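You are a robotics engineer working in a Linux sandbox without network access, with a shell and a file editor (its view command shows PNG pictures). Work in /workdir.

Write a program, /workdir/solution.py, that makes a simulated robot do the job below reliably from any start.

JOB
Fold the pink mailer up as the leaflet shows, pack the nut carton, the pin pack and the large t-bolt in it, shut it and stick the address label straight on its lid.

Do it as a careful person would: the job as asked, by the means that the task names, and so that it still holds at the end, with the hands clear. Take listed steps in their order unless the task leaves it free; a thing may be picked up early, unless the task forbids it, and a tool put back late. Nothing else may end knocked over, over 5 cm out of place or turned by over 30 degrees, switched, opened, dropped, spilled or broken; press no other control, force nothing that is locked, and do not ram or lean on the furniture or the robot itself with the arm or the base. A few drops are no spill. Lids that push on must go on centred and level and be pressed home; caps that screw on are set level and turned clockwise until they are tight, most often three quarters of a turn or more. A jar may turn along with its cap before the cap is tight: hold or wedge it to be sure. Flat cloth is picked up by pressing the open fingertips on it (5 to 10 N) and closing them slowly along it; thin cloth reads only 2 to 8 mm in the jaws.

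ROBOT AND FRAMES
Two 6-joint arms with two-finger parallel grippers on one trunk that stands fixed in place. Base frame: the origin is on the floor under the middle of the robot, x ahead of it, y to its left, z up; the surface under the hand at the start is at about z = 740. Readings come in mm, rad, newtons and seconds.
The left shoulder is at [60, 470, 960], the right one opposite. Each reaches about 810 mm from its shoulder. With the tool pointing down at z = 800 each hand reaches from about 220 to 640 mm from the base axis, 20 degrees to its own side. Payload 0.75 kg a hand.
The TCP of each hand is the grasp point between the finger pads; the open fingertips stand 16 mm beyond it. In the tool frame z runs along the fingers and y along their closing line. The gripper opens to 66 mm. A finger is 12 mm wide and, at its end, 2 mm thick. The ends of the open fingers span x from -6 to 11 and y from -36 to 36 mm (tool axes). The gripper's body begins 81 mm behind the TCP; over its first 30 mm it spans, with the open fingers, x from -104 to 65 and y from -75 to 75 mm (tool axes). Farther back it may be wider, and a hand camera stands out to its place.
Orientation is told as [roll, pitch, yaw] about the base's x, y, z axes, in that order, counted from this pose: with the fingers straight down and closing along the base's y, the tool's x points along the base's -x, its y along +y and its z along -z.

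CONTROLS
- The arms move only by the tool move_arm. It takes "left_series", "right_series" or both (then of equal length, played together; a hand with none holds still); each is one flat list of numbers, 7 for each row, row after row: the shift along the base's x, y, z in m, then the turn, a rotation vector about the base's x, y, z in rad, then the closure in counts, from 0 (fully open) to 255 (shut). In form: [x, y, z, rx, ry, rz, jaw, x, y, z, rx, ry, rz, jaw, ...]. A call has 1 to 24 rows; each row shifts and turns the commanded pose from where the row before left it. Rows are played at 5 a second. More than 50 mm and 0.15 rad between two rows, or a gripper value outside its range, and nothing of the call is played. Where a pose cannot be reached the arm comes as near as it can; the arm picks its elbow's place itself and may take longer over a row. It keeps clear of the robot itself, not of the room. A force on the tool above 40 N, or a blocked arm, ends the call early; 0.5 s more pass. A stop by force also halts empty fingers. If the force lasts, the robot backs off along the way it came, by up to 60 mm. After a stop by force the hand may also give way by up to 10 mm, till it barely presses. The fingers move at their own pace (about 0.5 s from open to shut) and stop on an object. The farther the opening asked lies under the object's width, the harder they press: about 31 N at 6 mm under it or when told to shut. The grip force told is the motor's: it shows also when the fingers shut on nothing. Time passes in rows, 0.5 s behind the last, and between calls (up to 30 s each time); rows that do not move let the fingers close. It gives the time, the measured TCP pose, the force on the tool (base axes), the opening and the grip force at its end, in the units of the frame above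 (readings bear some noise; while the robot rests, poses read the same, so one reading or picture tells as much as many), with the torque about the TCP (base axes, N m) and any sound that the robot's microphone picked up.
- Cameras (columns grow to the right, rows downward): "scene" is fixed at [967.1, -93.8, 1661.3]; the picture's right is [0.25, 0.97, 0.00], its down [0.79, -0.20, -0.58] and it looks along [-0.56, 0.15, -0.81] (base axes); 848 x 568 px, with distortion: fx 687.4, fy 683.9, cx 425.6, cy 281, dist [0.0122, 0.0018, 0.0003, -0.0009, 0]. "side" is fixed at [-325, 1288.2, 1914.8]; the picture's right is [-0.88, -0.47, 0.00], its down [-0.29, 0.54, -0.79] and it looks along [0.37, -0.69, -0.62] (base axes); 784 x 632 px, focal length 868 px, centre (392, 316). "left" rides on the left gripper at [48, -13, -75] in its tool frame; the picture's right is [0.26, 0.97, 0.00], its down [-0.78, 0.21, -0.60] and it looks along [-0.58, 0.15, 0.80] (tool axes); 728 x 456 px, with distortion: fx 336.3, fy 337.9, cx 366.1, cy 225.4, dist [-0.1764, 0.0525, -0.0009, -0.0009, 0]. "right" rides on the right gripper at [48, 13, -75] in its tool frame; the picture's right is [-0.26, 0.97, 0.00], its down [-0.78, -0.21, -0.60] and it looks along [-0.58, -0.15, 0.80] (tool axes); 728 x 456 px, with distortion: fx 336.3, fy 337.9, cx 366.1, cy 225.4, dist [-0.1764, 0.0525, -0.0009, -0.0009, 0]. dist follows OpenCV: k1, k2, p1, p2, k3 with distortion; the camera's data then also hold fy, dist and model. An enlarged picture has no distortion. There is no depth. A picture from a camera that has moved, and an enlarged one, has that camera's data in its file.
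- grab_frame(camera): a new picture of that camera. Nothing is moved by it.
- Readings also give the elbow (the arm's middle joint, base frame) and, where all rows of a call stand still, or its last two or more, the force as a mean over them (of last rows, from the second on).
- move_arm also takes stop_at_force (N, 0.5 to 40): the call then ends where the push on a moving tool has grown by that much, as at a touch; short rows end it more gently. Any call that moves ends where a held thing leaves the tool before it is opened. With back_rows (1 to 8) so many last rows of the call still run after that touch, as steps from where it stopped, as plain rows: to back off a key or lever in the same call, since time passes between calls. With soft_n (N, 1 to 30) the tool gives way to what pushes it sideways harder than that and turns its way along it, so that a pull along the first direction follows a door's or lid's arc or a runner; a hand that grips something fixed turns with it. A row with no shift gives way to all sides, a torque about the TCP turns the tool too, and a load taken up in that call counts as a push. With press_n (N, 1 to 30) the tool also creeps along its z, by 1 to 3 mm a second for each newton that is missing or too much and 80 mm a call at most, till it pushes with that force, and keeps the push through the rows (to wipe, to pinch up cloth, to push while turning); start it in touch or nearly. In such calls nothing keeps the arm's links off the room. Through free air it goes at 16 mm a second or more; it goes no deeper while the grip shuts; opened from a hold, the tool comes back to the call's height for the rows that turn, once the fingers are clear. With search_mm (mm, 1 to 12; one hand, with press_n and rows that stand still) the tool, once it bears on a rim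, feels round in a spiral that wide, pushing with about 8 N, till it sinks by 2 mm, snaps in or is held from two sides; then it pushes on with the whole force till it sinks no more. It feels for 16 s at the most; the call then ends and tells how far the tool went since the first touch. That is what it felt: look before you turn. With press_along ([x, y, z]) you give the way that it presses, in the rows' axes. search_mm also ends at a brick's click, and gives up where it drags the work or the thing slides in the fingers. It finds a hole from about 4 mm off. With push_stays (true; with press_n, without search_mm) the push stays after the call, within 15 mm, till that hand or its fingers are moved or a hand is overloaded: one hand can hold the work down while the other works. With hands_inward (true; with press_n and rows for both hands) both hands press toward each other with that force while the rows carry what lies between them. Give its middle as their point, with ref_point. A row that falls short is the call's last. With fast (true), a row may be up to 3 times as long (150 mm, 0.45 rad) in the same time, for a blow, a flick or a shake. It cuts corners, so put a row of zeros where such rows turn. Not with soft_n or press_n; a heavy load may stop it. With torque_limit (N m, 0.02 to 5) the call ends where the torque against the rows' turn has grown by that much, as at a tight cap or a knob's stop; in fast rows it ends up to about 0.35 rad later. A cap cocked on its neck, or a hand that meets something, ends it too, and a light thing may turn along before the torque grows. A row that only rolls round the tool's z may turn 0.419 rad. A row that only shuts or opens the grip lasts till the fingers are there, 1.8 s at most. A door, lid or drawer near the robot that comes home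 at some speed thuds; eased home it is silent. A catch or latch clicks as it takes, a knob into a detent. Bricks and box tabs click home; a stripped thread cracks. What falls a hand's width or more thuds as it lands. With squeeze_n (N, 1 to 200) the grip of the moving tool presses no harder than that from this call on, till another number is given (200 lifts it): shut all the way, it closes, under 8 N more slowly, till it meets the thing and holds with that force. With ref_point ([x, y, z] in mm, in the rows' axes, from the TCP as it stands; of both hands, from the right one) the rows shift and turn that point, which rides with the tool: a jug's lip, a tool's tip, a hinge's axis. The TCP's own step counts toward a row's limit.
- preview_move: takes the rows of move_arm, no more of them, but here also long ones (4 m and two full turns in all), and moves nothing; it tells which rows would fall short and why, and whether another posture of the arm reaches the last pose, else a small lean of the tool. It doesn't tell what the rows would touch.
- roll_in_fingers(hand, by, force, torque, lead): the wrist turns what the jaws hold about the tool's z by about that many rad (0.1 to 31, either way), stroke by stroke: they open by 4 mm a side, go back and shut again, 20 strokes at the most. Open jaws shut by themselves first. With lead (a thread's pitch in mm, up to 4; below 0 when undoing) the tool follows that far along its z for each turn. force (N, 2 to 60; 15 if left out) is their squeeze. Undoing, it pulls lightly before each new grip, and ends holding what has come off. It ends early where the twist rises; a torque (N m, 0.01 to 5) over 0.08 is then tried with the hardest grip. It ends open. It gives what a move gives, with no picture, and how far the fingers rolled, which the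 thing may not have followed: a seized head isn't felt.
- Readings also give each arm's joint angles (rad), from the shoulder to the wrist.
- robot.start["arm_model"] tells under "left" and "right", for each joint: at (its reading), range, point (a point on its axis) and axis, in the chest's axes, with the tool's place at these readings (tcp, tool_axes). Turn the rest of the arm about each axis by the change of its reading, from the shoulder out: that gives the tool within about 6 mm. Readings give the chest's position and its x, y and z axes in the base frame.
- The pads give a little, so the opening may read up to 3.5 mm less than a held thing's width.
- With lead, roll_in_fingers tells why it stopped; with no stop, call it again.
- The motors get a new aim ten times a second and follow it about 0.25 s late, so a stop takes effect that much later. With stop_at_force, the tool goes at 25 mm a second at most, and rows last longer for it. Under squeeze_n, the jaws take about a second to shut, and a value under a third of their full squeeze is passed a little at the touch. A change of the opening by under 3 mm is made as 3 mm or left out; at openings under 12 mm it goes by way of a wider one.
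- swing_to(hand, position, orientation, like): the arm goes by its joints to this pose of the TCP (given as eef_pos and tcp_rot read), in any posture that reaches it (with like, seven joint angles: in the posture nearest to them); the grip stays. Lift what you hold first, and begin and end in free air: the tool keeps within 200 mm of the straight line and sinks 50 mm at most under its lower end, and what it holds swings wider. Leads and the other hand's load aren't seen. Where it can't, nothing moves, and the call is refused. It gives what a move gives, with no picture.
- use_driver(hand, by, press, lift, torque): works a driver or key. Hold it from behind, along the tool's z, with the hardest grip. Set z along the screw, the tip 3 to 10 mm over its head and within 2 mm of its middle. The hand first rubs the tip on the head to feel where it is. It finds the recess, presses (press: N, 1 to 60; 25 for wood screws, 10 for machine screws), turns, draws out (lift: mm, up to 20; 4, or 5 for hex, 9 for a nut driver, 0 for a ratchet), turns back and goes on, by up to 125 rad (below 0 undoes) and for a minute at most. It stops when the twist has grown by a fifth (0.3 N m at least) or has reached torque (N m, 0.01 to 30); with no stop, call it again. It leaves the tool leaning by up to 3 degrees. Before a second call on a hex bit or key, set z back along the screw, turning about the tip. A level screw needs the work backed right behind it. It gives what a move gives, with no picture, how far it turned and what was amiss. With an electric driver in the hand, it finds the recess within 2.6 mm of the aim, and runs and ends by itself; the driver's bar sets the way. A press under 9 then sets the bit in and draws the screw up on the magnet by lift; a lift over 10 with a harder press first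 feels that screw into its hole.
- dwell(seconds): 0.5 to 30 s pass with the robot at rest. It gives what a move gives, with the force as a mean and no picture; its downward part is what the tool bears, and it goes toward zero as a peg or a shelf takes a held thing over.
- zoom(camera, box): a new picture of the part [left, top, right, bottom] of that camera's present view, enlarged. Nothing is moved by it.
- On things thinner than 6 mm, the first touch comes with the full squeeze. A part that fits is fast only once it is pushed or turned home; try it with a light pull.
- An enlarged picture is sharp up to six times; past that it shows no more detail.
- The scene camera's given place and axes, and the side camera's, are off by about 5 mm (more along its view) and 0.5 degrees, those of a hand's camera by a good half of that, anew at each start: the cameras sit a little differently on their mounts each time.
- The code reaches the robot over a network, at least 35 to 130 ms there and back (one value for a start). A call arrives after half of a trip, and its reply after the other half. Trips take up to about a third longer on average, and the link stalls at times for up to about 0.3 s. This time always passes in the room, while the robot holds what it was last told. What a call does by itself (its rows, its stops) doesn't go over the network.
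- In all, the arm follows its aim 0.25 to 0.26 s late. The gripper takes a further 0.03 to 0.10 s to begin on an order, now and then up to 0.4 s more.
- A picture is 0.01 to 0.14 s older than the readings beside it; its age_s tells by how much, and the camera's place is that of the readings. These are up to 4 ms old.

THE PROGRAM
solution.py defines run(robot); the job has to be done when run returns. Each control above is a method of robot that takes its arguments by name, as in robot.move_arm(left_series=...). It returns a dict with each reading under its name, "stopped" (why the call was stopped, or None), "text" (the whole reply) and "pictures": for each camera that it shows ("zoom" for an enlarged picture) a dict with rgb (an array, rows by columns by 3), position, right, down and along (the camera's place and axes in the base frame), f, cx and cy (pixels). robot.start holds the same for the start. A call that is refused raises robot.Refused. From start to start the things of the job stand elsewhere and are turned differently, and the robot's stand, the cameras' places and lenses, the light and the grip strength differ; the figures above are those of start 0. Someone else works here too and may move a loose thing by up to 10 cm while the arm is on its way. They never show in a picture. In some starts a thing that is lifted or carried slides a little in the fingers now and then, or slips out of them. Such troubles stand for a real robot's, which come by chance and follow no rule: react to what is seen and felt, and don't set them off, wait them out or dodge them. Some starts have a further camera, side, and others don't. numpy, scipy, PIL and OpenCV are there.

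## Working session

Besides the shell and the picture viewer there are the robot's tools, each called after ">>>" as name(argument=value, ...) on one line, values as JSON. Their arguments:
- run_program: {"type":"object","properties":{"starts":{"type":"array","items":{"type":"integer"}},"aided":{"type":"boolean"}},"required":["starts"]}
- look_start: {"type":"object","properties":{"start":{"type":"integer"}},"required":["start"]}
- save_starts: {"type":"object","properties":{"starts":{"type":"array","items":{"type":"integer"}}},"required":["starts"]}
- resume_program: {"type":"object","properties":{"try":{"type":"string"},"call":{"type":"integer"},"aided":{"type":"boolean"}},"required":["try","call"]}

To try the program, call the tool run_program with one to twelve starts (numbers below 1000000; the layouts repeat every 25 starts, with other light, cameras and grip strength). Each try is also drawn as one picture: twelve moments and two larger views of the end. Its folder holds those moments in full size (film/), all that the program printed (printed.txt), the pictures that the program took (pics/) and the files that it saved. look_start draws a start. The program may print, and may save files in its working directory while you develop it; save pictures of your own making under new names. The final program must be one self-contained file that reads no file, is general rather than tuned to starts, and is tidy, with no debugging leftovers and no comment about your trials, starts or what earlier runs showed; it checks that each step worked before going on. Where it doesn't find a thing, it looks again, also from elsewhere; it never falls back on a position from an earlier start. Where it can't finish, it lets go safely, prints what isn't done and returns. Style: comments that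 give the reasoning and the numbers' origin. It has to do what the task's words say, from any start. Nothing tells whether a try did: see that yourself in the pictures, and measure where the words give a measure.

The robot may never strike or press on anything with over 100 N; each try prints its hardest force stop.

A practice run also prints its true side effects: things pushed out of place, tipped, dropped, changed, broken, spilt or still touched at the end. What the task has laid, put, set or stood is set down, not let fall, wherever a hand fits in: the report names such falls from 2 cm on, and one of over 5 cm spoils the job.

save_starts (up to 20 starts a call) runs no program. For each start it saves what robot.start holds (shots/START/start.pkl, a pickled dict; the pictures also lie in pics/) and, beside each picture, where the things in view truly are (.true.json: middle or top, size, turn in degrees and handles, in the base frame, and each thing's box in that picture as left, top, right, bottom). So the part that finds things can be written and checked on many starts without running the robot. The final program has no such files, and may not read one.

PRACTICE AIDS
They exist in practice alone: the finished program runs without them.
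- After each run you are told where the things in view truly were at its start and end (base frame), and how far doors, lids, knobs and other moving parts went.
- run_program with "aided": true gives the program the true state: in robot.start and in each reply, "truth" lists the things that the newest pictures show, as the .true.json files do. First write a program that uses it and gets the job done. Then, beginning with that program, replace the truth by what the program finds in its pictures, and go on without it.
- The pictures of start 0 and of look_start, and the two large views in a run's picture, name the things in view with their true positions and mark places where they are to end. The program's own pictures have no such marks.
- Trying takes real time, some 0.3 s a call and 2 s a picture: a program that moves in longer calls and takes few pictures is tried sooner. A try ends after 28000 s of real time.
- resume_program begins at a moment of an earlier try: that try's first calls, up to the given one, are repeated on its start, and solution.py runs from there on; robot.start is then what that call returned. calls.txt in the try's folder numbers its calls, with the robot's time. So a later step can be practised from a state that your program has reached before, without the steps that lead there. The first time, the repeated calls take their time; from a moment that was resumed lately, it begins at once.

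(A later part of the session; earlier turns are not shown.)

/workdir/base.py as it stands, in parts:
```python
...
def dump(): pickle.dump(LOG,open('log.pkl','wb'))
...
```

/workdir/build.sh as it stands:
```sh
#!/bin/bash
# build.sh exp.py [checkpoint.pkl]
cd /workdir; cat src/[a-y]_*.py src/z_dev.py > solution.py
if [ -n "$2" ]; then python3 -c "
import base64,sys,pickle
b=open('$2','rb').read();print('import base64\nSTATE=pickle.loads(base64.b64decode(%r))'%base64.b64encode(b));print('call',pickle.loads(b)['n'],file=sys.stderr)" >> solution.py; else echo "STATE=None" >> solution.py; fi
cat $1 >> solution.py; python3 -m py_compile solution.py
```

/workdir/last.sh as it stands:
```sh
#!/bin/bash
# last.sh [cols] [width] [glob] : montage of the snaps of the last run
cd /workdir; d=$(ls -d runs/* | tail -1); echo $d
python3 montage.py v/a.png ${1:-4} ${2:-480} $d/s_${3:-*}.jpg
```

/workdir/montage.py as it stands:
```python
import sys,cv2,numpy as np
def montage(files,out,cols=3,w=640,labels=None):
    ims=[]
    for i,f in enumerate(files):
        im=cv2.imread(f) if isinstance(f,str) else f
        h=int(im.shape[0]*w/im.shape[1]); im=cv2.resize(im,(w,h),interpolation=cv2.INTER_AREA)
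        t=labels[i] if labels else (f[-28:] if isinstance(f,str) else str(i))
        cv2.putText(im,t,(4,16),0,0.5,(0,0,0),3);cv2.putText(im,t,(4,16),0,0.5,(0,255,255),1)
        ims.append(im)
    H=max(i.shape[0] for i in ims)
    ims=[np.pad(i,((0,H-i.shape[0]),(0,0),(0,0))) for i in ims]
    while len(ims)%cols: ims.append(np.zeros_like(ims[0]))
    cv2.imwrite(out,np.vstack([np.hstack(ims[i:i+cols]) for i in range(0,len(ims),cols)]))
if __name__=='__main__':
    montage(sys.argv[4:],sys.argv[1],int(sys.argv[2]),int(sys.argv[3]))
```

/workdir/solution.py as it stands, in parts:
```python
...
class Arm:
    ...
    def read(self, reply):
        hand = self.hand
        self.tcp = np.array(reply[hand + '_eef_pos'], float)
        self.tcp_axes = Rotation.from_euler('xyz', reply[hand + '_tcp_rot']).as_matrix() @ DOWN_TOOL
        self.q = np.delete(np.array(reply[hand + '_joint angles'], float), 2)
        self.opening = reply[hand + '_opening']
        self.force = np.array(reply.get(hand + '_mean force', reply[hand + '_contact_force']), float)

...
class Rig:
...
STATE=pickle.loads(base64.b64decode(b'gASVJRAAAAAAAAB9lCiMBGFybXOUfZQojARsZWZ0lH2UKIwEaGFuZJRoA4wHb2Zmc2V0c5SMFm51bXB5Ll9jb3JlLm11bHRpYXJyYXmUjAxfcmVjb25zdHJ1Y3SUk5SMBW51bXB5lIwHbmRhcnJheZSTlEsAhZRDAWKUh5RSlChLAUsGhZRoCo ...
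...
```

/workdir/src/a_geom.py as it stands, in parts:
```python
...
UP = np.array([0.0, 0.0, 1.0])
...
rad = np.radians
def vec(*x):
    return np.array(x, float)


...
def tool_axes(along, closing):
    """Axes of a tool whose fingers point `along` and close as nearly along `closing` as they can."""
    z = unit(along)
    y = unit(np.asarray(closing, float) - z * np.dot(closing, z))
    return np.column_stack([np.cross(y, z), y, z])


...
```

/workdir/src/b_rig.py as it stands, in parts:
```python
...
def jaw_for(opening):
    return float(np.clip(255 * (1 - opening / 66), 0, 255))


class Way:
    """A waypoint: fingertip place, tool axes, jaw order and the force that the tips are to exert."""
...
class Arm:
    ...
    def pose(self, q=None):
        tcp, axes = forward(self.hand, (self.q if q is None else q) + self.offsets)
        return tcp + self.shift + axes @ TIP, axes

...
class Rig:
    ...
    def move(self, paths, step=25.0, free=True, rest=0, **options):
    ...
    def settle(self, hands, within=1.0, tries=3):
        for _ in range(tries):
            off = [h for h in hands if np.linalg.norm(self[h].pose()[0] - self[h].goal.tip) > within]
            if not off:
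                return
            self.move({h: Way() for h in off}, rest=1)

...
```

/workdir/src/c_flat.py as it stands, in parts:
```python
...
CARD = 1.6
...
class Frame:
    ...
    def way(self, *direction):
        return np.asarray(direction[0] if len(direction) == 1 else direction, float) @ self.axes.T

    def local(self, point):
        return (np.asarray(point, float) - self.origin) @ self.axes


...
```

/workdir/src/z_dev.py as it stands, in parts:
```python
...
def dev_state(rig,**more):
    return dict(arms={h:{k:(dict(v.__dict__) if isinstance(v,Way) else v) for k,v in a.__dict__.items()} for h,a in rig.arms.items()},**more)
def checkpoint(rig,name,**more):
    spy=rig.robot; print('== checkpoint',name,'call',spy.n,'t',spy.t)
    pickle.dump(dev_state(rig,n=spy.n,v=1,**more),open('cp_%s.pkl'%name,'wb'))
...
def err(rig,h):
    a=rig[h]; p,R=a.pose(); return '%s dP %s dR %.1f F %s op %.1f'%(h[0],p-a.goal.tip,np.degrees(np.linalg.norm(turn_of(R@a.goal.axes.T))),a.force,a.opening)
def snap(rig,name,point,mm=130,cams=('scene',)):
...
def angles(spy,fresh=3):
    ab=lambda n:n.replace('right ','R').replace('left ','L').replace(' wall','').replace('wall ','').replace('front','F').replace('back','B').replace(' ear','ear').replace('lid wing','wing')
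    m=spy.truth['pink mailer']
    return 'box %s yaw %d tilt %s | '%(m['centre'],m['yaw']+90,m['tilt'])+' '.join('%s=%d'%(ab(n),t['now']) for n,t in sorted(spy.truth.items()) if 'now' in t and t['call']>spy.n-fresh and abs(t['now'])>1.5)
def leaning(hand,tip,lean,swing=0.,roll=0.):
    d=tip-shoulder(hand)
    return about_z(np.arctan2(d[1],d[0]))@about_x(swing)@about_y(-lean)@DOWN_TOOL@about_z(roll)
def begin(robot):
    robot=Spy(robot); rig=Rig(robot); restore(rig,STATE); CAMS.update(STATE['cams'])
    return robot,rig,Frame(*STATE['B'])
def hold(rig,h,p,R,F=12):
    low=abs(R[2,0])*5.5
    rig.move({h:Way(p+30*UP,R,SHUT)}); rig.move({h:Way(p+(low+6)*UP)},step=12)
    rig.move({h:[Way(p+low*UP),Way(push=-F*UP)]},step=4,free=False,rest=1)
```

View /workdir/start0/pics/000_scene.png

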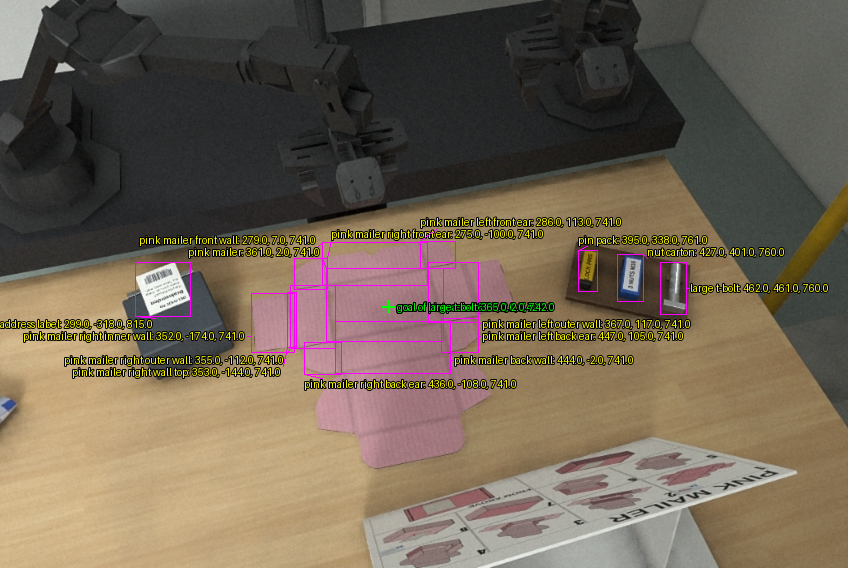

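View /workdir/v/blank_rect.png

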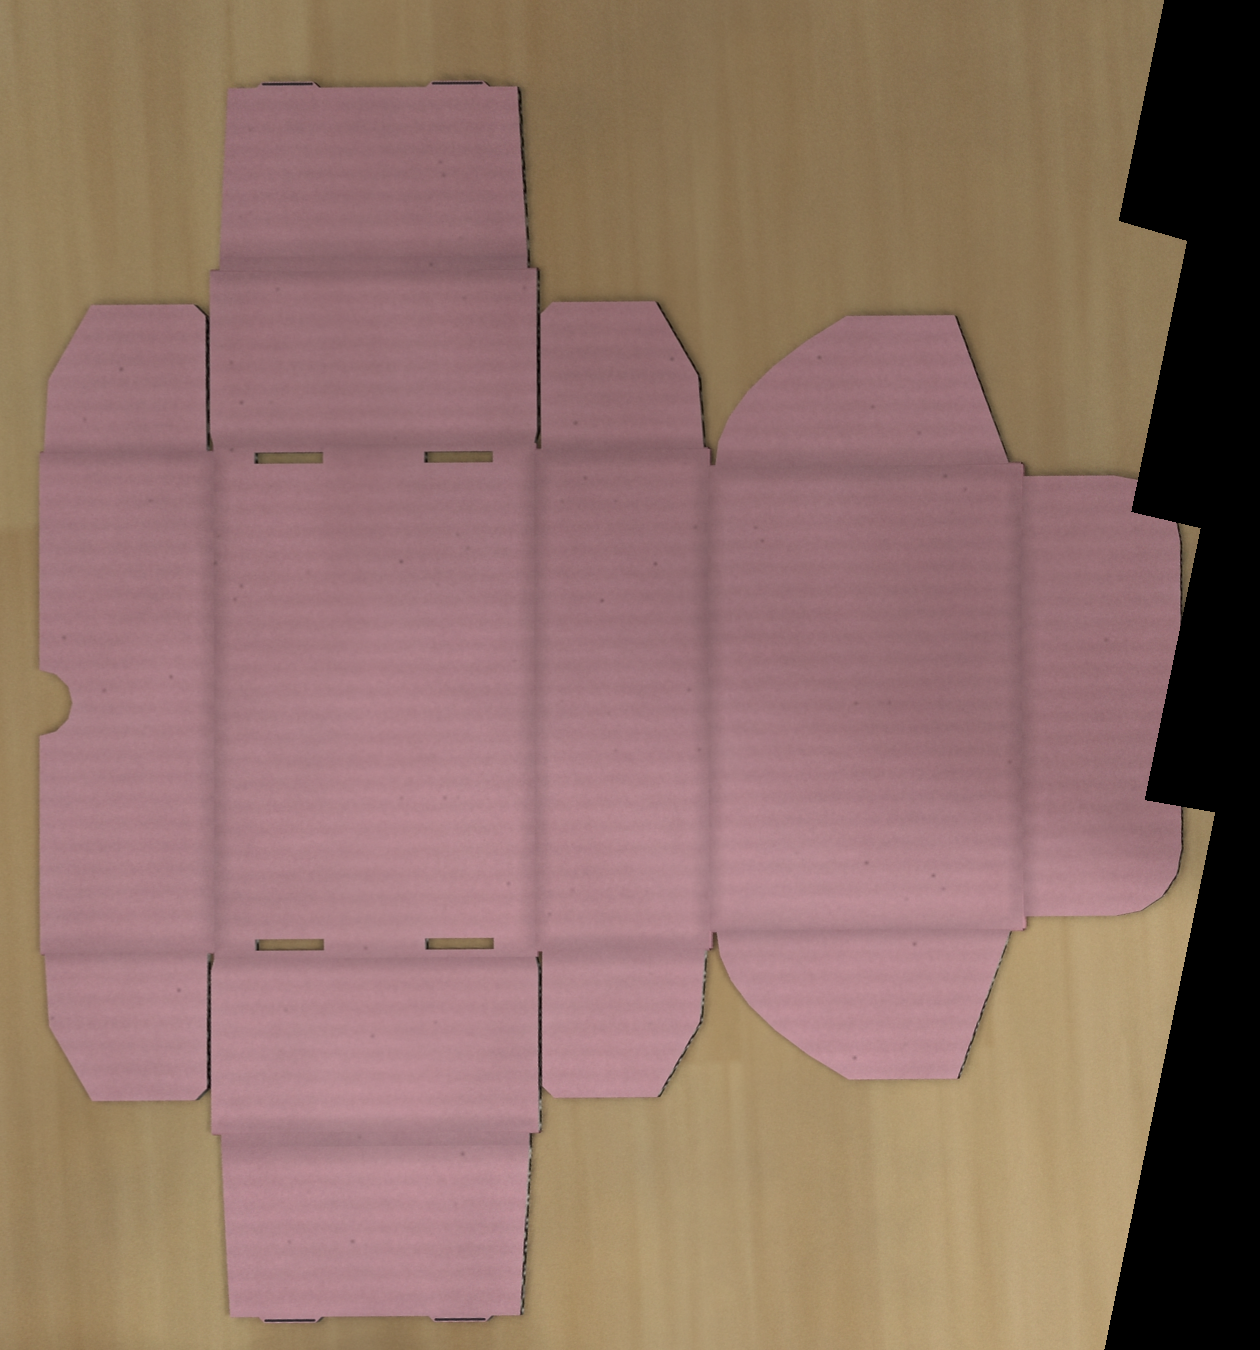

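```bash
cd /workdir && cat > e9.py <<'E'
def run(robot):
    robot,rig,B=begin(robot)
    p=B(-80,-30,CARD); hold(rig,'right',p,leaning('right',p,.3),15)
    h='left';a=rig[h]; lean=.35; op=50
    R=tool_axes(B.way(0,-np.sin(lean),-np.cos(lean)),B.way(0,1,0))
    U=-78;V=83.7
    at=lambda v,z,j=None,**k: Way(B(U,v,z)-R@vec(0,op/2,0),R,jaw_for(op if j is None else j),**k)
    arc=lambda r,t:(V+r*np.cos(rad(t)),.8+r*np.sin(rad(t)))
    def rep(n,pic=True):
        if pic: snap(rig,n,B(U,V,20),60,('scene',))
        else: robot.zoom(camera='scene',box=[380,220,520,313])
        print(n,B.local(a.pose()[0]+a.pose()[1]@vec(0,a.opening/2,0)),err(rig,h),angles(robot,1))
    rig.move({h:at(135,30)});rig.move({h:at(135,5)},step=10);rig.settle([h]);print(err(rig,h),a.q)
    rig.move({h:[at(135,0.7,push=-2*UP)]},step=3,free=False);rep('down')
    rig.move({h:[at(135,0.7,j=op-8,push=-1*UP),at(135,0.7,j=op-16,push=-1*UP)]},step=3,free=False);rep('edge')
    op-=16
    rig.move({h:[at(*arc(41,t)) for t in(1,8,16,24,32,40)]},step=4,free=False);rep('40')
    rig.move({h:[at(150,25)]},step=8);rep('rel')
    op=0
    rig.move({h:at(150,6)})
    for t in(60,90,120,150,175):
        rig.move({h:[at(150,6),at(*arc(36,10))]+[at(*arc(36,x)) for x in np.arange(30,t+1,10)]},step=8,free=False,rest=1);rep('p%d'%t)
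        rig.move({h:[at(*arc(42,x)) for x in np.arange(t,40,-20)]+[at(150,25)]},step=12);rep('rel')
    robot.dwell(seconds=20);rep('20s')
E
./build.sh e9.py cp0_cal.pkl
```

```text
call 26
```

>>> resume_program(try="008_start0", call=26, aided=true)

```text
start 0: the program ran to its end; ended at 109 s after 39 calls; force stops 0; side effects: parcel front is still touched; picture: runs/012_start0/film.png
truly, at the start (base frame, mm): pink mailer middle [361.0, 2.0, 741.0], turned -93.0 degrees; nut carton middle [427.0, 401.0, 760.0], turned 60.0 degrees; pink mailer inside top [365.0, 2.0, 742.0], turned -93.0 degrees; pin pack middle [395.0, 338.0, 761.0], turned 60.0 degrees; large t-bolt middle [462.0, 461.0, 760.0], turned 60.0 degrees; address label middle [299.0, -318.0, 815.0], turned -76.0 degrees; pink mailer front wall middle [279.0, 7.0, 741.0], turned to 0.0 degrees (shut 90.0, open 0.0); pink mailer right outer wall middle [355.0, -112.0, 741.0], turned to -0.0 degrees (shut 90.0, open 0.0); pink mailer back wall middle [444.0, -2.0, 741.0], turned to -0.0 degrees (shut 90.0, open 0.0); pink mailer right front ear middle [275.0, -100.0, 741.0], turned to -0.0 degrees (shut 90.0, open 0.0); pink mailer right wall top middle [353.0, -144.0, 741.0], turned to 0.0 degrees (shut 90.0, open 0.0); pink mailer right back ear middle [436.0, -108.0, 741.0], turned to 0.0 degrees (shut 90.0, open 0.0); pink mailer right inner wall middle [352.0, -174.0, 741.0], turned to 0.0 degrees (shut 90.0, open 0.0); pink mailer left outer wall middle [367.0, 117.0, 741.0], turned to -0.0 degrees (shut 90.0, open 0.0); pink mailer left front ear middle [286.0, 113.0, 741.0], turned to -0.0 degrees (shut 90.0, open 0.0); pink mailer left back ear middle [447.0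, 105.0, 741.0], turned to 0.0 degrees (shut 90.0, open 0.0)
truly, at the end (base frame, mm): pink mailer middle [360.0, 2.0, 741.0], turned -94.0 degrees; nut carton middle [427.0, 401.0, 760.0], turned 60.0 degrees; pink mailer inside top [364.0, 2.0, 742.0], turned -94.0 degrees; pin pack middle [395.0, 338.0, 761.0], turned 60.0 degrees; large t-bolt middle [462.0, 461.0, 760.0], turned 60.0 degrees; address label middle [299.0, -318.0, 815.0], turned -76.0 degrees; pink mailer front wall middle [278.0, 7.0, 741.0], turned to -0.0 degrees (shut 90.0, open 0.0); pink mailer left front ear middle [286.0, 114.0, 741.0], turned to 0.7 degrees (shut 90.0, open 0.0); pink mailer right front ear middle [273.0, -100.0, 741.0], turned to 0.0 degrees (shut 90.0, open 0.0); pink mailer left wall top middle [369.0, 148.0, 741.0], turned to 0.0 degrees (shut 90.0, open 0.0); pink mailer left inner wall middle [371.0, 179.0, 741.0], turned to -0.0 degrees (shut 90.0, open 0.0); pink mailer left outer wall middle [367.0, 117.0, 741.0], turned to 0.0 degrees (shut 90.0, open 0.0); pink mailer right outer wall middle [353.0, -113.0, 741.0], turned to 0.0 degrees (shut 90.0, open 0.0); pink mailer right wall top middle [351.0, -144.0, 741.0], turned to -0.0 degrees (shut 90.0, open 0.0); pink mailer left back ear middle [448.0, 103.0, 741.0], turned to 0.0 degrees (shut 90.0, open 0.0); pink mailer back wall middle [443.0, -3.0, 741.0], turned to -0.0 degrees (shut 90.0, open 0.0)
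truly, parts that move: pink mailer front wall turns from 90 (shut) to 0 (open) degrees: 0 at the start, 0 to 0 on the way, -0 at the end; pink mailer right outer wall turns from 90 (shut) to 0 (open) degrees: -0 at the start, -0 to -0 on the way, 0 at the end; pink mailer back wall turns from 90 (shut) to 0 (open) degrees: -0 at the start, -0 to -0 on the way, -0 at the end; pink mailer right front ear turns from 90 (shut) to 0 (open) degrees: -0 at the start, -0 to -0 on the way, 0 at the end; pink mailer right wall top turns from 90 (shut) to 0 (open) degrees: 0 at the start, 0 to 0 on the way, -0 at the end; pink mailer right back ear turns from 90 (shut) to 0 (open) degrees: 0 at the start, 0 to 0 on the way, -0 at the end; pink mailer right inner wall turns from 90 (shut) to 0 (open) degrees: 0 at the start, 0 to 0 on the way, 0 at the end; pink mailer left outer wall turns from 90 (shut) to 0 (open) degrees: -0 at the start, -0 to -0 on the way, 0 at the end
l dP [ 1.5 -0.8  1.5] dR 0.4 F [ 0.  -0.4 -4.8] op 50.0 [0.9 0.5 2.  0.6 0.4 0.4]
down [-76.3 133.9   1.2] l dP [ 1.5 -1.2  0.7] dR 0.6 F [-1.6  1.1  7.8] op 50.2 box [361.0, 2.0, 741.0] yaw -3 tilt 0 | 
edge [-75.8 132.    0.5] l dP [ 2.6  4.3 -3. ] dR 0.7 F [0.1 3.1 4. ] op 34.0 box [361.0, 2.0, 741.0] yaw -3 tilt 0 | 
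40 [-76.4 116.8  26.2] l dP [ 1.7  1.5 -0.9] dR 0.1 F [-0.4  2.3 -4.6] op 34.2 box [361.0, 2.0, 741.0] yaw -3 tilt 0 | 
rel [-78.4 150.6  24.4] l dP [-0.3  0.5 -0.5] dR 0.3 F [ 4.1 -4.8 -3.4] op 34.2 box [361.0, 2.0, 741.0] yaw -3 tilt 0 | 
p60 [-76.1 101.4  32.1] l dP [ 1.9 -0.4  0.2] dR 0.1 F [-0.1  1.5 -4.1] op 0.0 box [361.0, 2.0, 741.0] yaw -3 tilt 0 | 
rel [-77.6 149.1  26.3] l dP [ 0.4 -1.   1.3] dR 0.5 F [ 4.2 -4.6 -3.4] op 0.0 box [361.0, 2.0, 741.0] yaw -3 tilt 0 | 
p90 [-76.2  84.7  34.1] l dP [ 1.8  0.9 -2.7] dR 0.4 F [-3.3  5.5  2.1] op 0.0 box [361.0, 2.0, 741.0] yaw -3 tilt 0 | 
rel [-77.1 149.7  25.8] l dP [ 0.8 -0.3  0.8] dR 0.3 F [ 4.2 -5.1 -3.9] op 0.0 box [361.0, 2.0, 741.0] yaw -3 tilt 0 | 
p120 [-67.8  77.9  29.4] l dP [10.9 11.6 -2.6] dR 1.4 F [-5.9 22.1  9. ] op 0.0 box [361.0, 1.0, 741.0] yaw -3 tilt 0 | 
rel [-77.5 149.2  25.5] l dP [ 0.5 -0.8  0.5] dR 0.4 F [ 4.3 -4.9 -3.7] op 0.0 box [362.0, 1.0, 741.0] yaw -3 tilt 0 | 
p150 [-61.   71.7  12.9] l dP [18.  18.2 -5.9] dR 2.6 F [-4.6 22.3  8. ] op 0.0 box [363.0, -1.0, 741.0] yaw -3 tilt 0 | 
rel [-77.6 150.1  24.6] l dP [ 0.4  0.1 -0.4] dR 0.2 F [ 3.4 -4.8 -3.2] op 0.0 box [362.0, 0.0, 741.0] yaw -3 tilt 0 | 
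p175 [-79.7  47.4   3.6] l dP [-1.7 -0.7 -3.4] dR 0.7 F [-4.1  4.6  3.1] op 0.0 box [363.0, -2.0, 741.0] yaw -3 tilt 0 | 
rel [-78.  148.6  25.3] l dP [-0.1 -1.4  0.3] dR 0.4 F [ 2.5 -4.7 -3.6] op 0.0 box [360.0, 2.0, 741.0] yaw -4 tilt 0 | 
20s [-78.  148.6  25.3] l dP [-0.1 -1.4  0.3] dR 0.4 F [ 2.5 -4.7 -3.6] op 0.0 box [360.0, 2.0, 741.0] yaw -4 tilt 0 |
```

```bash
cd /workdir && ./last.sh 4 480; cat runs/012_start0/calls.txt | tail -42 | cut -c1-150
```

```text
runs/012_start0
24 28.9 s move_arm
25 29.0 s grab_frame
26 31.0 s move_arm
27 34.7 s move_arm
28 35.7 s move_arm
29 37.0 s move_arm
30 40.0 s move_arm
31 41.2 s move_arm
32 42.2 s move_arm
33 43.1 s move_arm
34 44.1 s move_arm
35 45.1 s move_arm
36 45.1 s zoom
37 46.1 s move_arm
38 46.2 s zoom
39 49.0 s move_arm
40 49.1 s zoom
41 50.7 s move_arm
42 50.7 s zoom
43 51.7 s move_arm
44 54.5 s move_arm
45 54.6 s zoom
46 56.2 s move_arm
47 56.2 s zoom
48 60.0 s move_arm
49 60.1 s zoom
50 62.5 s move_arm
51 62.5 s zoom
52 67.0 s move_arm
53 67.0 s zoom
54 69.8 s move_arm
55 69.9 s zoom
56 74.9 s move_arm
57 74.9 s zoom
58 78.5 s move_arm
59 78.6 s zoom
60 84.0 s move_arm
61 84.1 s zoom
62 88.1 s move_arm
63 88.1 s zoom
64 108.7 s dwell
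65 108.8 s zoom
```

View /workdir/v/a.png

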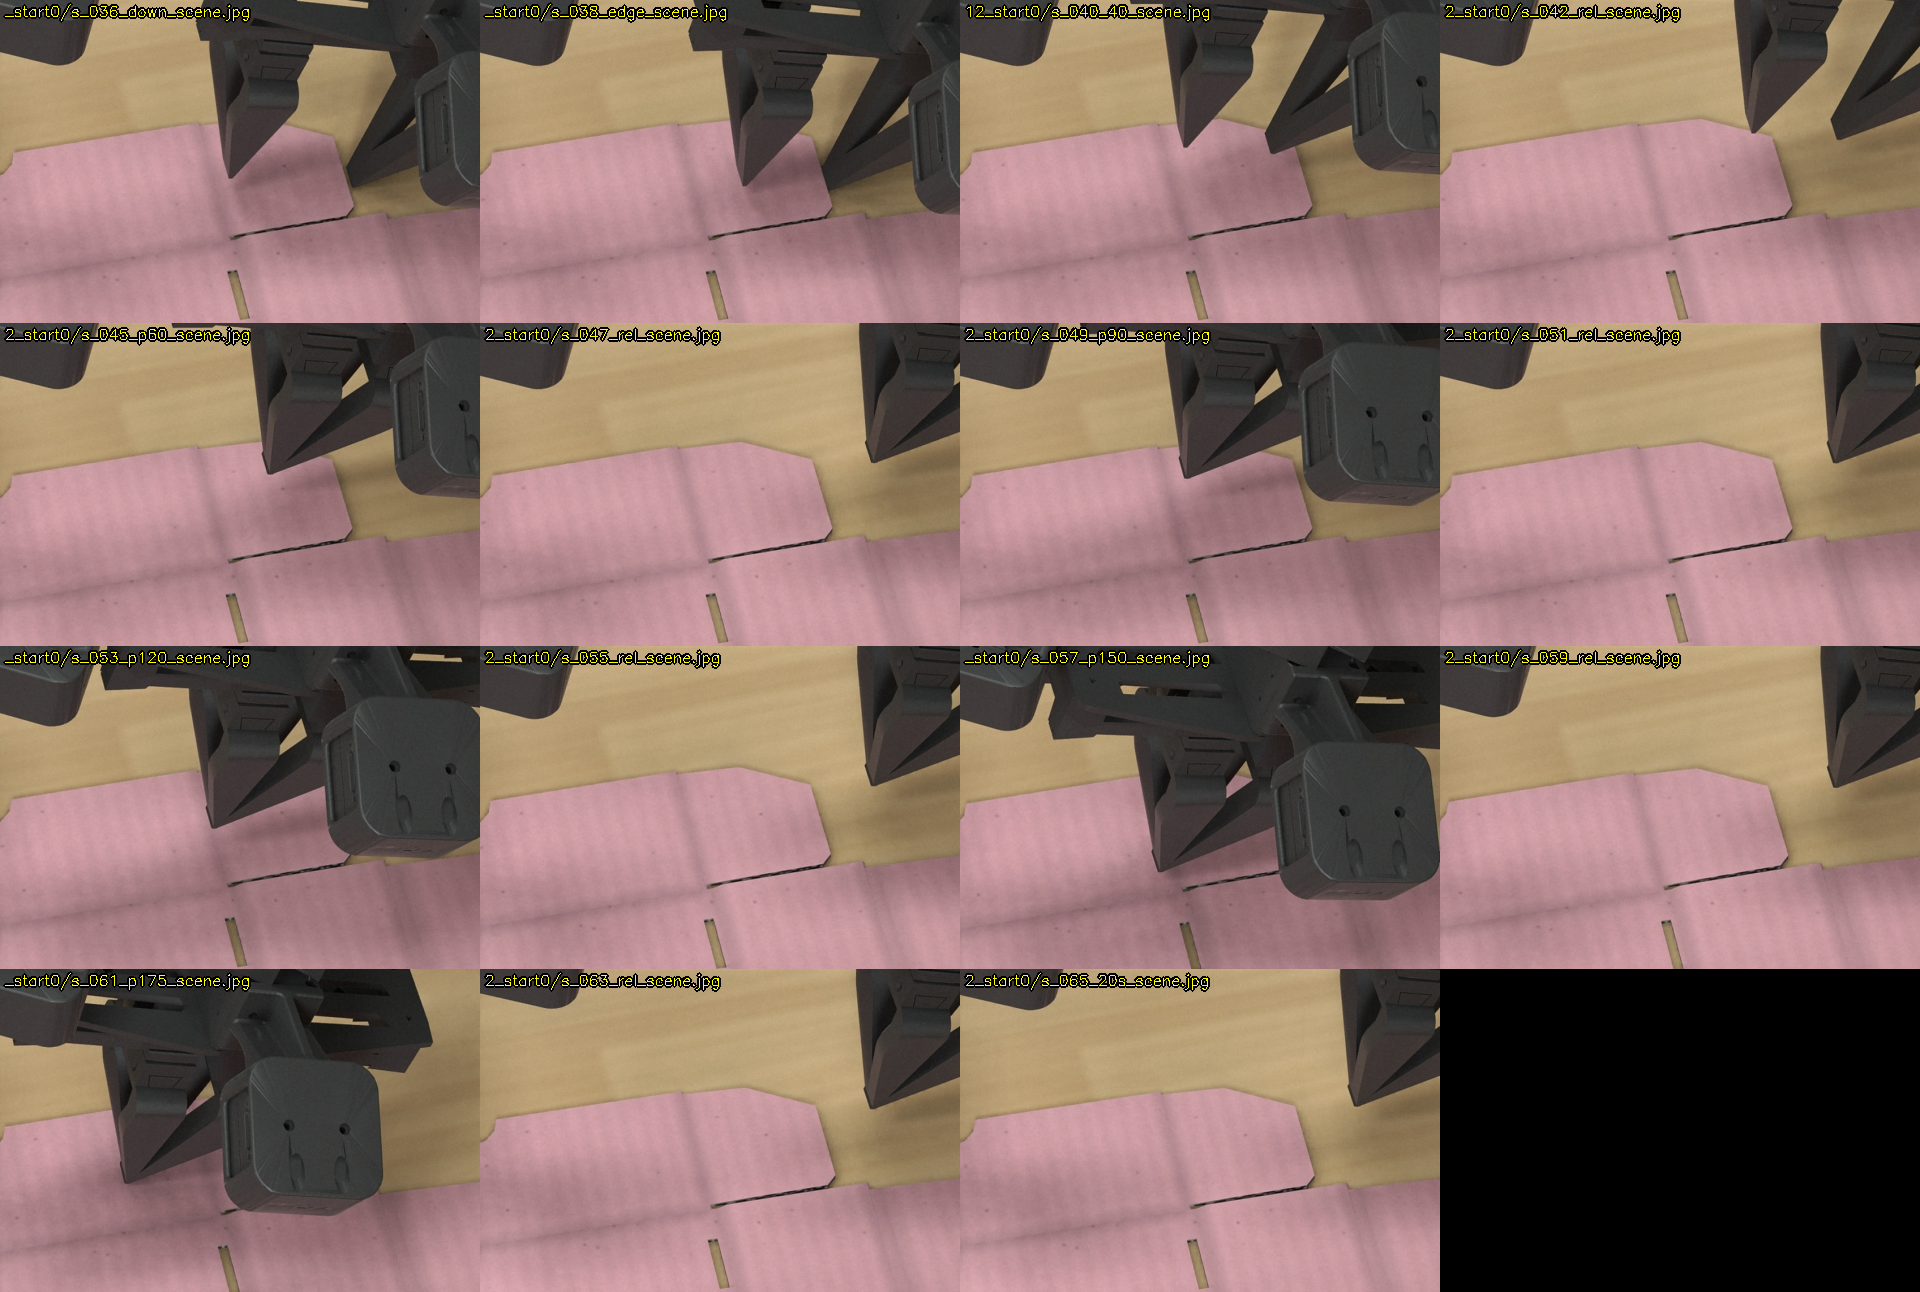

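```bash
cd /workdir
cat > e10.py <<'E'
def run(robot):
    robot,rig,B=begin(robot)
    p=B(-80,-10,CARD); hold(rig,'right',p,leaning('right',p,.45,0,1.2),20)
    h='left';a=rig[h]; lean=.12; op=50
    R=tool_axes(B.way(0,-np.sin(lean),-np.cos(lean)),B.way(0,1,0))
    U=-78;V=83.7
    at=lambda v,z,j=None,**k: Way(B(U,v,z)-R@vec(0,op/2,0),R,jaw_for(op if j is None else j),**k)
    arc=lambda r,t:(V+r*np.cos(rad(t)),.8+r*np.sin(rad(t)))
    def rep(n,pic=True):
        snap(rig,n,B(U,V+20,10),50,('scene',)); t=robot.truth['left front ear']
        print(n,B.local(a.pose()[0]+a.pose()[1]@vec(0,a.opening/2,0)),err(rig,h),angles(robot,1),t['now'],t['call']-robot.n)
    rig.move({h:at(135,30)});rig.move({h:at(135,5)},step=10);rig.settle([h]);print(err(rig,h),a.q)
    rig.move({h:[at(135,0.3,push=-2*UP)]},step=3,free=False);rep('down')
    rig.move({h:[at(135,0.3,j=op-8,push=-1*UP),at(135,0.3,j=op-16,push=-1*UP)]},step=3,free=False);rep('edge')
    op-=16
    for t in (0,2,4,7,10,15,20,30,40,50):
        rig.move({h:at(*arc(49,t),push=9*B.way(0,-np.cos(rad(t)),-np.sin(rad(t))))},step=3,free=False);rep('t%d'%t)
    rig.move({h:[at(150,35)]},step=8);rep('rel')
E
./build.sh e10.py cp0_cal.pkl
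```

```text
call 26
```

>>> resume_program(try="008_start0", call=26, aided=true)

```text
start 0: the program ran to its end; ended at 57 s after 33 calls; force stops 0; side effects: parcel front is still touched; picture: runs/013_start0/film.png
truly, at the start (base frame, mm): pink mailer middle [361.0, 2.0, 741.0], turned -93.0 degrees; nut carton middle [427.0, 401.0, 760.0], turned 60.0 degrees; pink mailer inside top [365.0, 2.0, 742.0], turned -93.0 degrees; pin pack middle [395.0, 338.0, 761.0], turned 60.0 degrees; large t-bolt middle [462.0, 461.0, 760.0], turned 60.0 degrees; address label middle [299.0, -318.0, 815.0], turned -76.0 degrees; pink mailer front wall middle [279.0, 7.0, 741.0], turned to 0.0 degrees (shut 90.0, open 0.0); pink mailer right outer wall middle [355.0, -112.0, 741.0], turned to -0.0 degrees (shut 90.0, open 0.0); pink mailer back wall middle [444.0, -2.0, 741.0], turned to -0.0 degrees (shut 90.0, open 0.0); pink mailer right front ear middle [275.0, -100.0, 741.0], turned to -0.0 degrees (shut 90.0, open 0.0); pink mailer right wall top middle [353.0, -144.0, 741.0], turned to 0.0 degrees (shut 90.0, open 0.0); pink mailer right back ear middle [436.0, -108.0, 741.0], turned to 0.0 degrees (shut 90.0, open 0.0); pink mailer right inner wall middle [352.0, -174.0, 741.0], turned to 0.0 degrees (shut 90.0, open 0.0); pink mailer left outer wall middle [367.0, 117.0, 741.0], turned to -0.0 degrees (shut 90.0, open 0.0); pink mailer left front ear middle [286.0, 113.0, 741.0], turned to -0.0 degrees (shut 90.0, open 0.0); pink mailer left back ear middle [447.0, 105.0, 741.0], turned to 0.0 degrees (shut 90.0, open 0.0)
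truly, at the end (base frame, mm): pink mailer middle [360.0, -1.0, 741.0], turned -92.0 degrees; nut carton middle [427.0, 401.0, 760.0], turned 60.0 degrees; pink mailer inside top [364.0, -1.0, 742.0], turned -92.0 degrees; pin pack middle [395.0, 338.0, 761.0], turned 60.0 degrees; large t-bolt middle [462.0, 461.0, 760.0], turned 60.0 degrees; address label middle [299.0, -318.0, 815.0], turned -76.0 degrees; pink mailer front wall middle [278.0, 3.0, 741.0], turned to -0.0 degrees (shut 90.0, open 0.0); pink mailer left front ear middle [283.0, 109.0, 743.0], turned to 6.1 degrees (shut 90.0, open 0.0); pink mailer left wall top middle [366.0, 145.0, 741.0], turned to 0.0 degrees (shut 90.0, open 0.0); pink mailer right front ear middle [274.0, -104.0, 741.0], turned to 0.1 degrees (shut 90.0, open 0.0); pink mailer left outer wall middle [364.0, 114.0, 741.0], turned to 0.0 degrees (shut 90.0, open 0.0); pink mailer left inner wall middle [367.0, 176.0, 741.0], turned to 0.0 degrees (shut 90.0, open 0.0); pink mailer right outer wall middle [355.0, -116.0, 741.0], turned to 0.0 degrees (shut 90.0, open 0.0); pink mailer right wall top middle [354.0, -147.0, 741.0], turned to 0.0 degrees (shut 90.0, open 0.0); pink mailer back wall middle [442.0, -4.0, 741.0], turned to -0.0 degrees (shut 90.0, open 0.0); pink mailer left back ear middle [445.0, 103.0, 741.0], turned to 0.0 degrees (shut 90.0, open 0.0)
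truly, parts that move: pink mailer front wall turns from 90 (shut) to 0 (open) degrees: 0 at the start, 0 to 0 on the way, -0 at the end; pink mailer right outer wall turns from 90 (shut) to 0 (open) degrees: -0 at the start, -0 to -0 on the way, 0 at the end; pink mailer back wall turns from 90 (shut) to 0 (open) degrees: -0 at the start, -0 to -0 on the way, -0 at the end; pink mailer right front ear turns from 90 (shut) to 0 (open) degrees: -0 at the start, -0 to 0.1 on the way, 0.1 at the end; pink mailer right wall top turns from 90 (shut) to 0 (open) degrees: 0 at the start, 0 to 0 on the way, 0 at the end; pink mailer right back ear turns from 90 (shut) to 0 (open) degrees: 0 at the start, 0 to 0 on the way, 0 at the end; pink mailer right inner wall turns from 90 (shut) to 0 (open) degrees: 0 at the start, 0 to 0 on the way, -0 at the end; pink mailer left outer wall turns from 90 (shut) to 0 (open) degrees: -0 at the start, -0 to -0 on the way, 0 at the end
l dP [0.  0.4 0.5] dR 0.1 F [-1.2 -0.2 -3.7] op 50.0 [1.  0.5 1.9 0.1 0.6 0.9]
down [-78.5 136.    0.5] l dP [-0.6  0.9  0.1] dR 0.3 F [-5.5  4.4  7.8] op 50.2 box [361.0, 2.0, 741.0] yaw -3 tilt 0 |  0.0 0
edge [-77.1 130.5   0.2] l dP [ 1.2  3.3 -1.2] dR 0.6 F [-4.6  6.4  6.1] op 34.2 box [361.0, 1.0, 741.0] yaw -3 tilt 0 |  -0.0 0
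t0 [-79.4 127.6   0.2] l dP [-1.2 -5.8  0. ] dR 2.4 F [ 9.1  5.5 -3.3] op 35.6 box [360.0, 0.0, 741.0] yaw -3 tilt 0 |  0.0 0
t2 [-80.  127.1   1.4] l dP [-1.9 -6.1 -0.5] dR 2.3 F [ 1.  13.4 -4.2] op 35.4 box [360.0, 0.0, 741.0] yaw -3 tilt 0 |  0.7 0
t4 [-81.  127.7   2.8] l dP [-2.8 -5.4 -0.9] dR 2.2 F [ 3.  13.7 -5. ] op 35.6 box [360.0, -1.0, 741.0] yaw -2 tilt 0 | LFear=2 2.5 0
t7 [-80.2 127.8   4.4] l dP [-1.9 -5.2 -1.9] dR 2.4 F [ 2.8 13.6 -3.9] op 35.6 box [360.0, -1.0, 741.0] yaw -2 tilt 0 | LFear=4 4.5 0
t10 [-80.5 127.6   7.2] l dP [-2.1 -5.  -1.6] dR 2.6 F [ 2.6 12.5 -4.1] op 35.6 box [360.0, -1.0, 741.0] yaw -2 tilt 0 | LFear=8 8.2 0
t15 [-80.9 126.1  12.4] l dP [-2.6 -5.4 -0.5] dR 2.7 F [ 2.  12.  -2.6] op 35.4 box [360.0, -1.0, 741.0] yaw -2 tilt 0 | LFear=14 14.2 0
t20 [-79.9 124.6  17.4] l dP [-1.6 -5.6  0.5] dR 2.6 F [ 2.2 13.4 -1.7] op 35.3 box [360.0, -1.0, 741.0] yaw -2 tilt 0 | LFear=19 19.9 0
t30 [-94.6 103.1  27.2] l dP [-17.8 -21.8   2.7] dR 2.7 F [-1.3  1.2 -3.8] op 33.5 box [360.0, -1.0, 741.0] yaw -2 tilt 0 | LFear=6 6.1 0
t40 [-93.7 103.1  31.3] l dP [-16.6 -16.9  -0.4] dR 2.3 F [ 0.   1.  -4.3] op 33.5 box [360.0, -1.0, 741.0] yaw -2 tilt 0 | LFear=6 6.1 0
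t50 [-90.7 100.5  37.6] l dP [-13.5 -13.7  -0.3] dR 1.7 F [ 0.2  2.6 -3.7] op 33.5 box [360.0, -1.0, 741.0] yaw -2 tilt 0 | LFear=6 6.1 0
rel [-79.4 149.7  35.6] l dP [-1.3  0.   0.6] dR 0.4 F [ 3.6 -5.7 -2.7] op 33.5 box [360.0, -1.0, 741.0] yaw -2 tilt 0 | LFear=6 6.1 0
```

```bash
cd /workdir && cat >> src/z_dev.py <<'E'

STATES={}; EXTRA={}
_move=Rig.move
def _logged(rig,*a,**k):
    STATES[rig.robot.n]=pickle.dumps(dev_state(rig,n=rig.robot.n,v=1,**{**{k:v for k,v in (STATE or {}).items() if k in('B','cams')},**EXTRA})); STATES['rig']=rig
    return _move(rig,*a,**k)
Rig.move=_logged
def dev(f):
    def run(robot):
        try: f(robot)
        finally:
            rig=STATES.pop('rig',None)
            if rig:
                STATES[rig.robot.n]=pickle.dumps(dev_state(rig,n=rig.robot.n,v=1,**{**{k:v for k,v in (STATE or {}).items() if k in('B','cams')},**EXTRA}))
                pickle.dump(STATES,open('states.pkl','wb')); print('last call',rig.robot.n)
    return run
E
cat > build.sh <<'E'
#!/bin/bash
# build.sh exp.py [checkpoint.pkl | TRY CALL]
cd /workdir; cat src/[a-y]_*.py src/z_dev.py > solution.py
if [ -n "$3" ]; then python3 -c "
import base64,sys,pickle,glob
S=pickle.load(open(glob.glob('runs/$2*/states.pkl')[0],'rb'))
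if $3 not in S: print('have',sorted(S),file=sys.stderr)
print('import base64\nSTATE=pickle.loads(base64.b64decode(%r))'%base64.b64encode(S[$3]))" >> solution.py
elif [ -n "$2" ]; then python3 -c "
import base64,sys,pickle
b=open('$2','rb').read();print('import base64\nSTATE=pickle.loads(base64.b64decode(%r))'%base64.b64encode(b));print('call',pickle.loads(b)['n'],file=sys.stderr)" >> solution.py; else echo "STATE=None" >> solution.py; fi
cat $1 >> solution.py; echo "run=dev(run)" >> solution.py; python3 -m py_compile solution.py
E
cat > e11.py <<'E'
def run(robot):
    robot,rig,B=begin(robot)
    p=B(-80,-10,CARD); hold(rig,'right',p,leaning('right',p,.45,0,1.2),20)
    h='left';a=rig[h]; lean=.12; op=50
    R=tool_axes(B.way(0,-np.sin(lean),-np.cos(lean)),B.way(0,1,0))
    U=-78;V=83.7
    at=lambda v,z,j=None,**k: Way(B(U,v,z)-R@vec(0,op/2,0),R,jaw_for(op if j is None else j),**k)
    arc=lambda r,t:(V+r*np.cos(rad(t)),.8+r*np.sin(rad(t)))
    def rep(n,pic=True):
        snap(rig,n,B(U,V,10),60,('scene',)); t=robot.truth['left front ear']
        print(n,B.local(a.pose()[0]+a.pose()[1]@vec(0,a.opening/2,0)),err(rig,h),angles(robot,1),t['now'],t['call']-robot.n)
    rig.move({h:at(135,30)});rig.move({h:at(135,5)},step=10);rig.settle([h])
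    rig.move({h:[at(135,0.3,push=-2*UP)]},step=3,free=False)
    rig.move({h:[at(135,0.3,j=op-8,push=-1*UP),at(135,0.3,j=op-16,push=-1*UP)]},step=3,free=False)
    op-=16
    rig.move({h:[at(*arc(47,t),push=6*B.way(0,-np.cos(rad(t)),-np.sin(rad(t)))) for t in (0,2,5,10,15,20,25,30)]},step=5,free=False);rep('t30')
    rig.move({h:[at(150,25)]},step=8);rep('rel')
    op=0;lean=.6;R=tool_axes(B.way(0,-np.sin(lean),-np.cos(lean)),B.way(0,1,0))
    R=tool_axes(B.way(.3,-np.sin(lean),-np.cos(lean)),B.way(0,1,0))
    rig.move({h:at(150,20)});rig.move({h:at(145,3)},step=8);rig.settle([h],.6)
    for t in(45,60,90,120,150,175):
        rig.move({h:[at(145,3),at(128,3),at(*arc(40,10))]+[at(*arc(36,x)) for x in np.arange(30,t+1,5)]},step=6,free=False,rest=1);rep('p%d'%t)
        rig.move({h:[at(*arc(42,x)) for x in np.arange(t,10,-20)]+[at(145,5)]},step=12);rep('rel')
    robot.dwell(seconds=20);rep('20s')
E
./build.sh e11.py cp0_cal.pkl
```

```text
call 26
```

>>> resume_program(try="008_start0", call=26, aided=true)

```text
start 0: the program ran to its end; ended at 105 s after 43 calls; force stops 7, the hardest at 59 N; side effects: none; picture: runs/014_start0/film.png
truly, at the start (base frame, mm): pink mailer middle [361.0, 2.0, 741.0], turned -93.0 degrees; nut carton middle [427.0, 401.0, 760.0], turned 60.0 degrees; pink mailer inside top [365.0, 2.0, 742.0], turned -93.0 degrees; pin pack middle [395.0, 338.0, 761.0], turned 60.0 degrees; large t-bolt middle [462.0, 461.0, 760.0], turned 60.0 degrees; address label middle [299.0, -318.0, 815.0], turned -76.0 degrees; pink mailer front wall middle [279.0, 7.0, 741.0], turned to 0.0 degrees (shut 90.0, open 0.0); pink mailer right outer wall middle [355.0, -112.0, 741.0], turned to -0.0 degrees (shut 90.0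, open 0.0); pink mailer back wall middle [444.0, -2.0, 741.0], turned to -0.0 degrees (shut 90.0, open 0.0); pink mailer right front ear middle [275.0, -100.0, 741.0], turned to -0.0 degrees (shut 90.0, open 0.0); pink mailer right wall top middle [353.0, -144.0, 741.0], turned to 0.0 degrees (shut 90.0, open 0.0); pink mailer right back ear middle [436.0, -108.0, 741.0], turned to 0.0 degrees (shut 90.0, open 0.0); pink mailer right inner wall middle [352.0, -174.0, 741.0], turned to 0.0 degrees (shut 90.0, open 0.0); pink mailer left outer wall middle [367.0, 117.0, 741.0], turned to -0.0 degrees (shut 90.0, open 0.0); pink mailer left front ear middle [286.0, 113.0, 741.0], turned to -0.0 degrees (shut 90.0, open 0.0); pink mailer left back ear middle [447.0, 105.0, 741.0], turned to 0.0 degrees (shut 90.0, open 0.0)
truly, at the end (base frame, mm): pink mailer middle [364.0, -31.0, 741.0], turned -86.0 degrees; nut carton middle [427.0, 401.0, 760.0], turned 60.0 degrees; pink mailer inside top [368.0, -31.0, 742.0], turned -86.0 degrees; pin pack middle [395.0, 338.0, 761.0], turned 60.0 degrees; large t-bolt middle [462.0, 461.0, 760.0], turned 60.0 degrees; address label middle [299.0, -318.0, 815.0], turned -76.0 degrees; pink mailer front wall middle [282.0, -38.0, 741.0], turned to 0.0 degrees (shut 90.0, open 0.0); pink mailer left inner wall middle [350.0, 145.0, 741.0], turned to 0.0 degrees (shut 90.0, open 0.0); pink mailer left wall top middle [352.0, 115.0, 741.0], turned to 0.0 degrees (shut 90.0, open 0.0); pink mailer left front ear middle [275.0, 69.0, 744.0], turned to 6.6 degrees (shut 90.0, open 0.0); pink mailer left outer wall middle [355.0, 83.0, 741.0], turned to 0.0 degrees (shut 90.0, open 0.0); pink mailer right front ear middle [291.0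, -144.0, 741.0], turned to 0.0 degrees (shut 90.0, open 0.0); pink mailer right outer wall middle [373.0, -146.0, 741.0], turned to 0.0 degrees (shut 90.0, open 0.0); pink mailer left back ear middle [436.0, 82.0, 741.0], turned to 0.0 degrees (shut 90.0, open 0.0); pink mailer back wall middle [446.0, -25.0, 741.0], turned to -0.0 degrees (shut 90.0, open 0.0); pink mailer right wall top middle [375.0, -177.0, 741.0], turned to -0.0 degrees (shut 90.0, open 0.0)
truly, parts that move: pink mailer front wall turns from 90 (shut) to 0 (open) degrees: 0 at the start, 0 to 0 on the way, 0 at the end; pink mailer right outer wall turns from 90 (shut) to 0 (open) degrees: -0 at the start, -0 to -0 on the way, 0 at the end; pink mailer back wall turns from 90 (shut) to 0 (open) degrees: -0 at the start, -0 to -0 on the way, -0 at the end; pink mailer right front ear turns from 90 (shut) to 0 (open) degrees: -0 at the start, -0 to -0 on the way, 0 at the end; pink mailer right wall top turns from 90 (shut) to 0 (open) degrees: 0 at the start, 0 to 0 on the way, -0 at the end; pink mailer right back ear turns from 90 (shut) to 0 (open) degrees: 0 at the start, 0 to 0 on the way, 0 at the end; pink mailer right inner wall turns from 90 (shut) to 0 (open) degrees: 0 at the start, 0 to 0 on the way, -0 at the end; pink mailer left outer wall turns from 90 (shut) to 0 (open) degrees: -0 at the start, -0 to -0 on the way, 0 at the end
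[ 1.2 -2.3  3.1] op 0.0 box [360.0, 1.0, 741.0] yaw -3 tilt 0 | LFear=10 10.4 0
   ! call 48 stopped in row 4 (left hand): the force on the tool passed its limit at 56 N (the readings are from after the stop); the commanded pose is now the mea
p60 [-80.2 147.5   3.2] l dP [0. 0. 0.] dR 0.0 F [-0.5 -1.5  1.2] op 0.0 box [360.0, 1.0, 741.0] yaw -3 tilt 0 | LFear=10 10.4 0
rel [-81.5 145.8   2.5] l dP [-3.4  1.  -2.5] dR 0.7 F [ 1.2 -3.2  4.2] op 0.0 box [360.0, 1.0, 741.0] yaw -3 tilt 0 | LFear=7 7.7 0
   ! call 52 stopped in row 5 (left hand): the force on the tool passed its limit at 50 N (the readings are from after the stop); the commanded pose is now the mea
p90 [-80.4 144.2   3.3] l dP [0. 0. 0.] dR 0.0 F [ 0.2 -1.8  1.1] op 0.0 box [360.0, 1.0, 741.0] yaw -3 tilt 0 | LFear=7 7.7 0
rel [-80.3 146.7   3. ] l dP [-2.2  1.8 -2. ] dR 0.5 F [ 1.1 -2.5  3.1] op 0.0 box [360.0, 1.0, 741.0] yaw -3 tilt 0 | LFear=7 7.7 0
   ! call 56 stopped in row 5 (left hand): the force on the tool passed its limit at 57 N (the readings are from after the stop); the commanded pose is now the mea
p120 [-80.4 145.8   2.4] l dP [0. 0. 0.] dR 0.0 F [0.3 0.6 1.8] op 0.0 box [360.0, 1.0, 741.0] yaw -3 tilt 0 | LFear=7 7.7 0
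rel [-80.5 146.5   2.7] l dP [-2.4  1.7 -2.3] dR 0.5 F [ 1.4 -2.3  3. ] op 0.0 box [361.0, -2.0, 741.0] yaw -2 tilt 0 | LFear=7 7.8 0
   ! call 60 stopped in row 4 (left hand): the force on the tool passed its limit at 53 N (the readings are from after the stop); the commanded pose is now the mea
p150 [-79.9 144.8   3.1] l dP [0. 0. 0.] dR 0.0 F [ 0.7 -1.4  0.2] op 0.0 box [361.0, -2.0, 741.0] yaw -2 tilt 0 | LFear=7 7.8 0
rel [-80.8 146.2   2.4] l dP [-2.8  1.4 -2.6] dR 0.3 F [ 0.8 -2.   5.6] op 0.0 box [364.0, -31.0, 741.0] yaw 4 tilt 0 | LFear=6 6.6 0
   ! call 64 stopped in row 5 (left hand): the force on the tool passed its limit at 50 N (the readings are from after the stop); the commanded pose is now the mea
p175 [-79.7 144.2   3.3] l dP [0. 0. 0.] dR 0.0 F [ 0.5 -1.3  0.5] op 0.0 box [364.0, -31.0, 741.0] yaw 4 tilt 0 | LFear=6 6.6 0
   ! call 66 stopped in row 3 (left hand): the force on the tool passed its limit at 59 N (the readings are from after the stop); the commanded pose is now the mea
rel [-78.9 143.5   2.8] l dP [0. 0. 0.] dR 0.0 F [0.4 0.1 2.4] op 0.0 box [364.0, -31.0, 741.0] yaw 4 tilt 0 | LFear=6 6.6 0
20s [-78.9 143.5   2.8] l dP [0. 0. 0.] dR 0.0 F [0.4 0.1 2.4] op 0.0 box [364.0, -31.0, 741.0] yaw 4 tilt 0 | LFear=6 6.6 0
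last call 69
```

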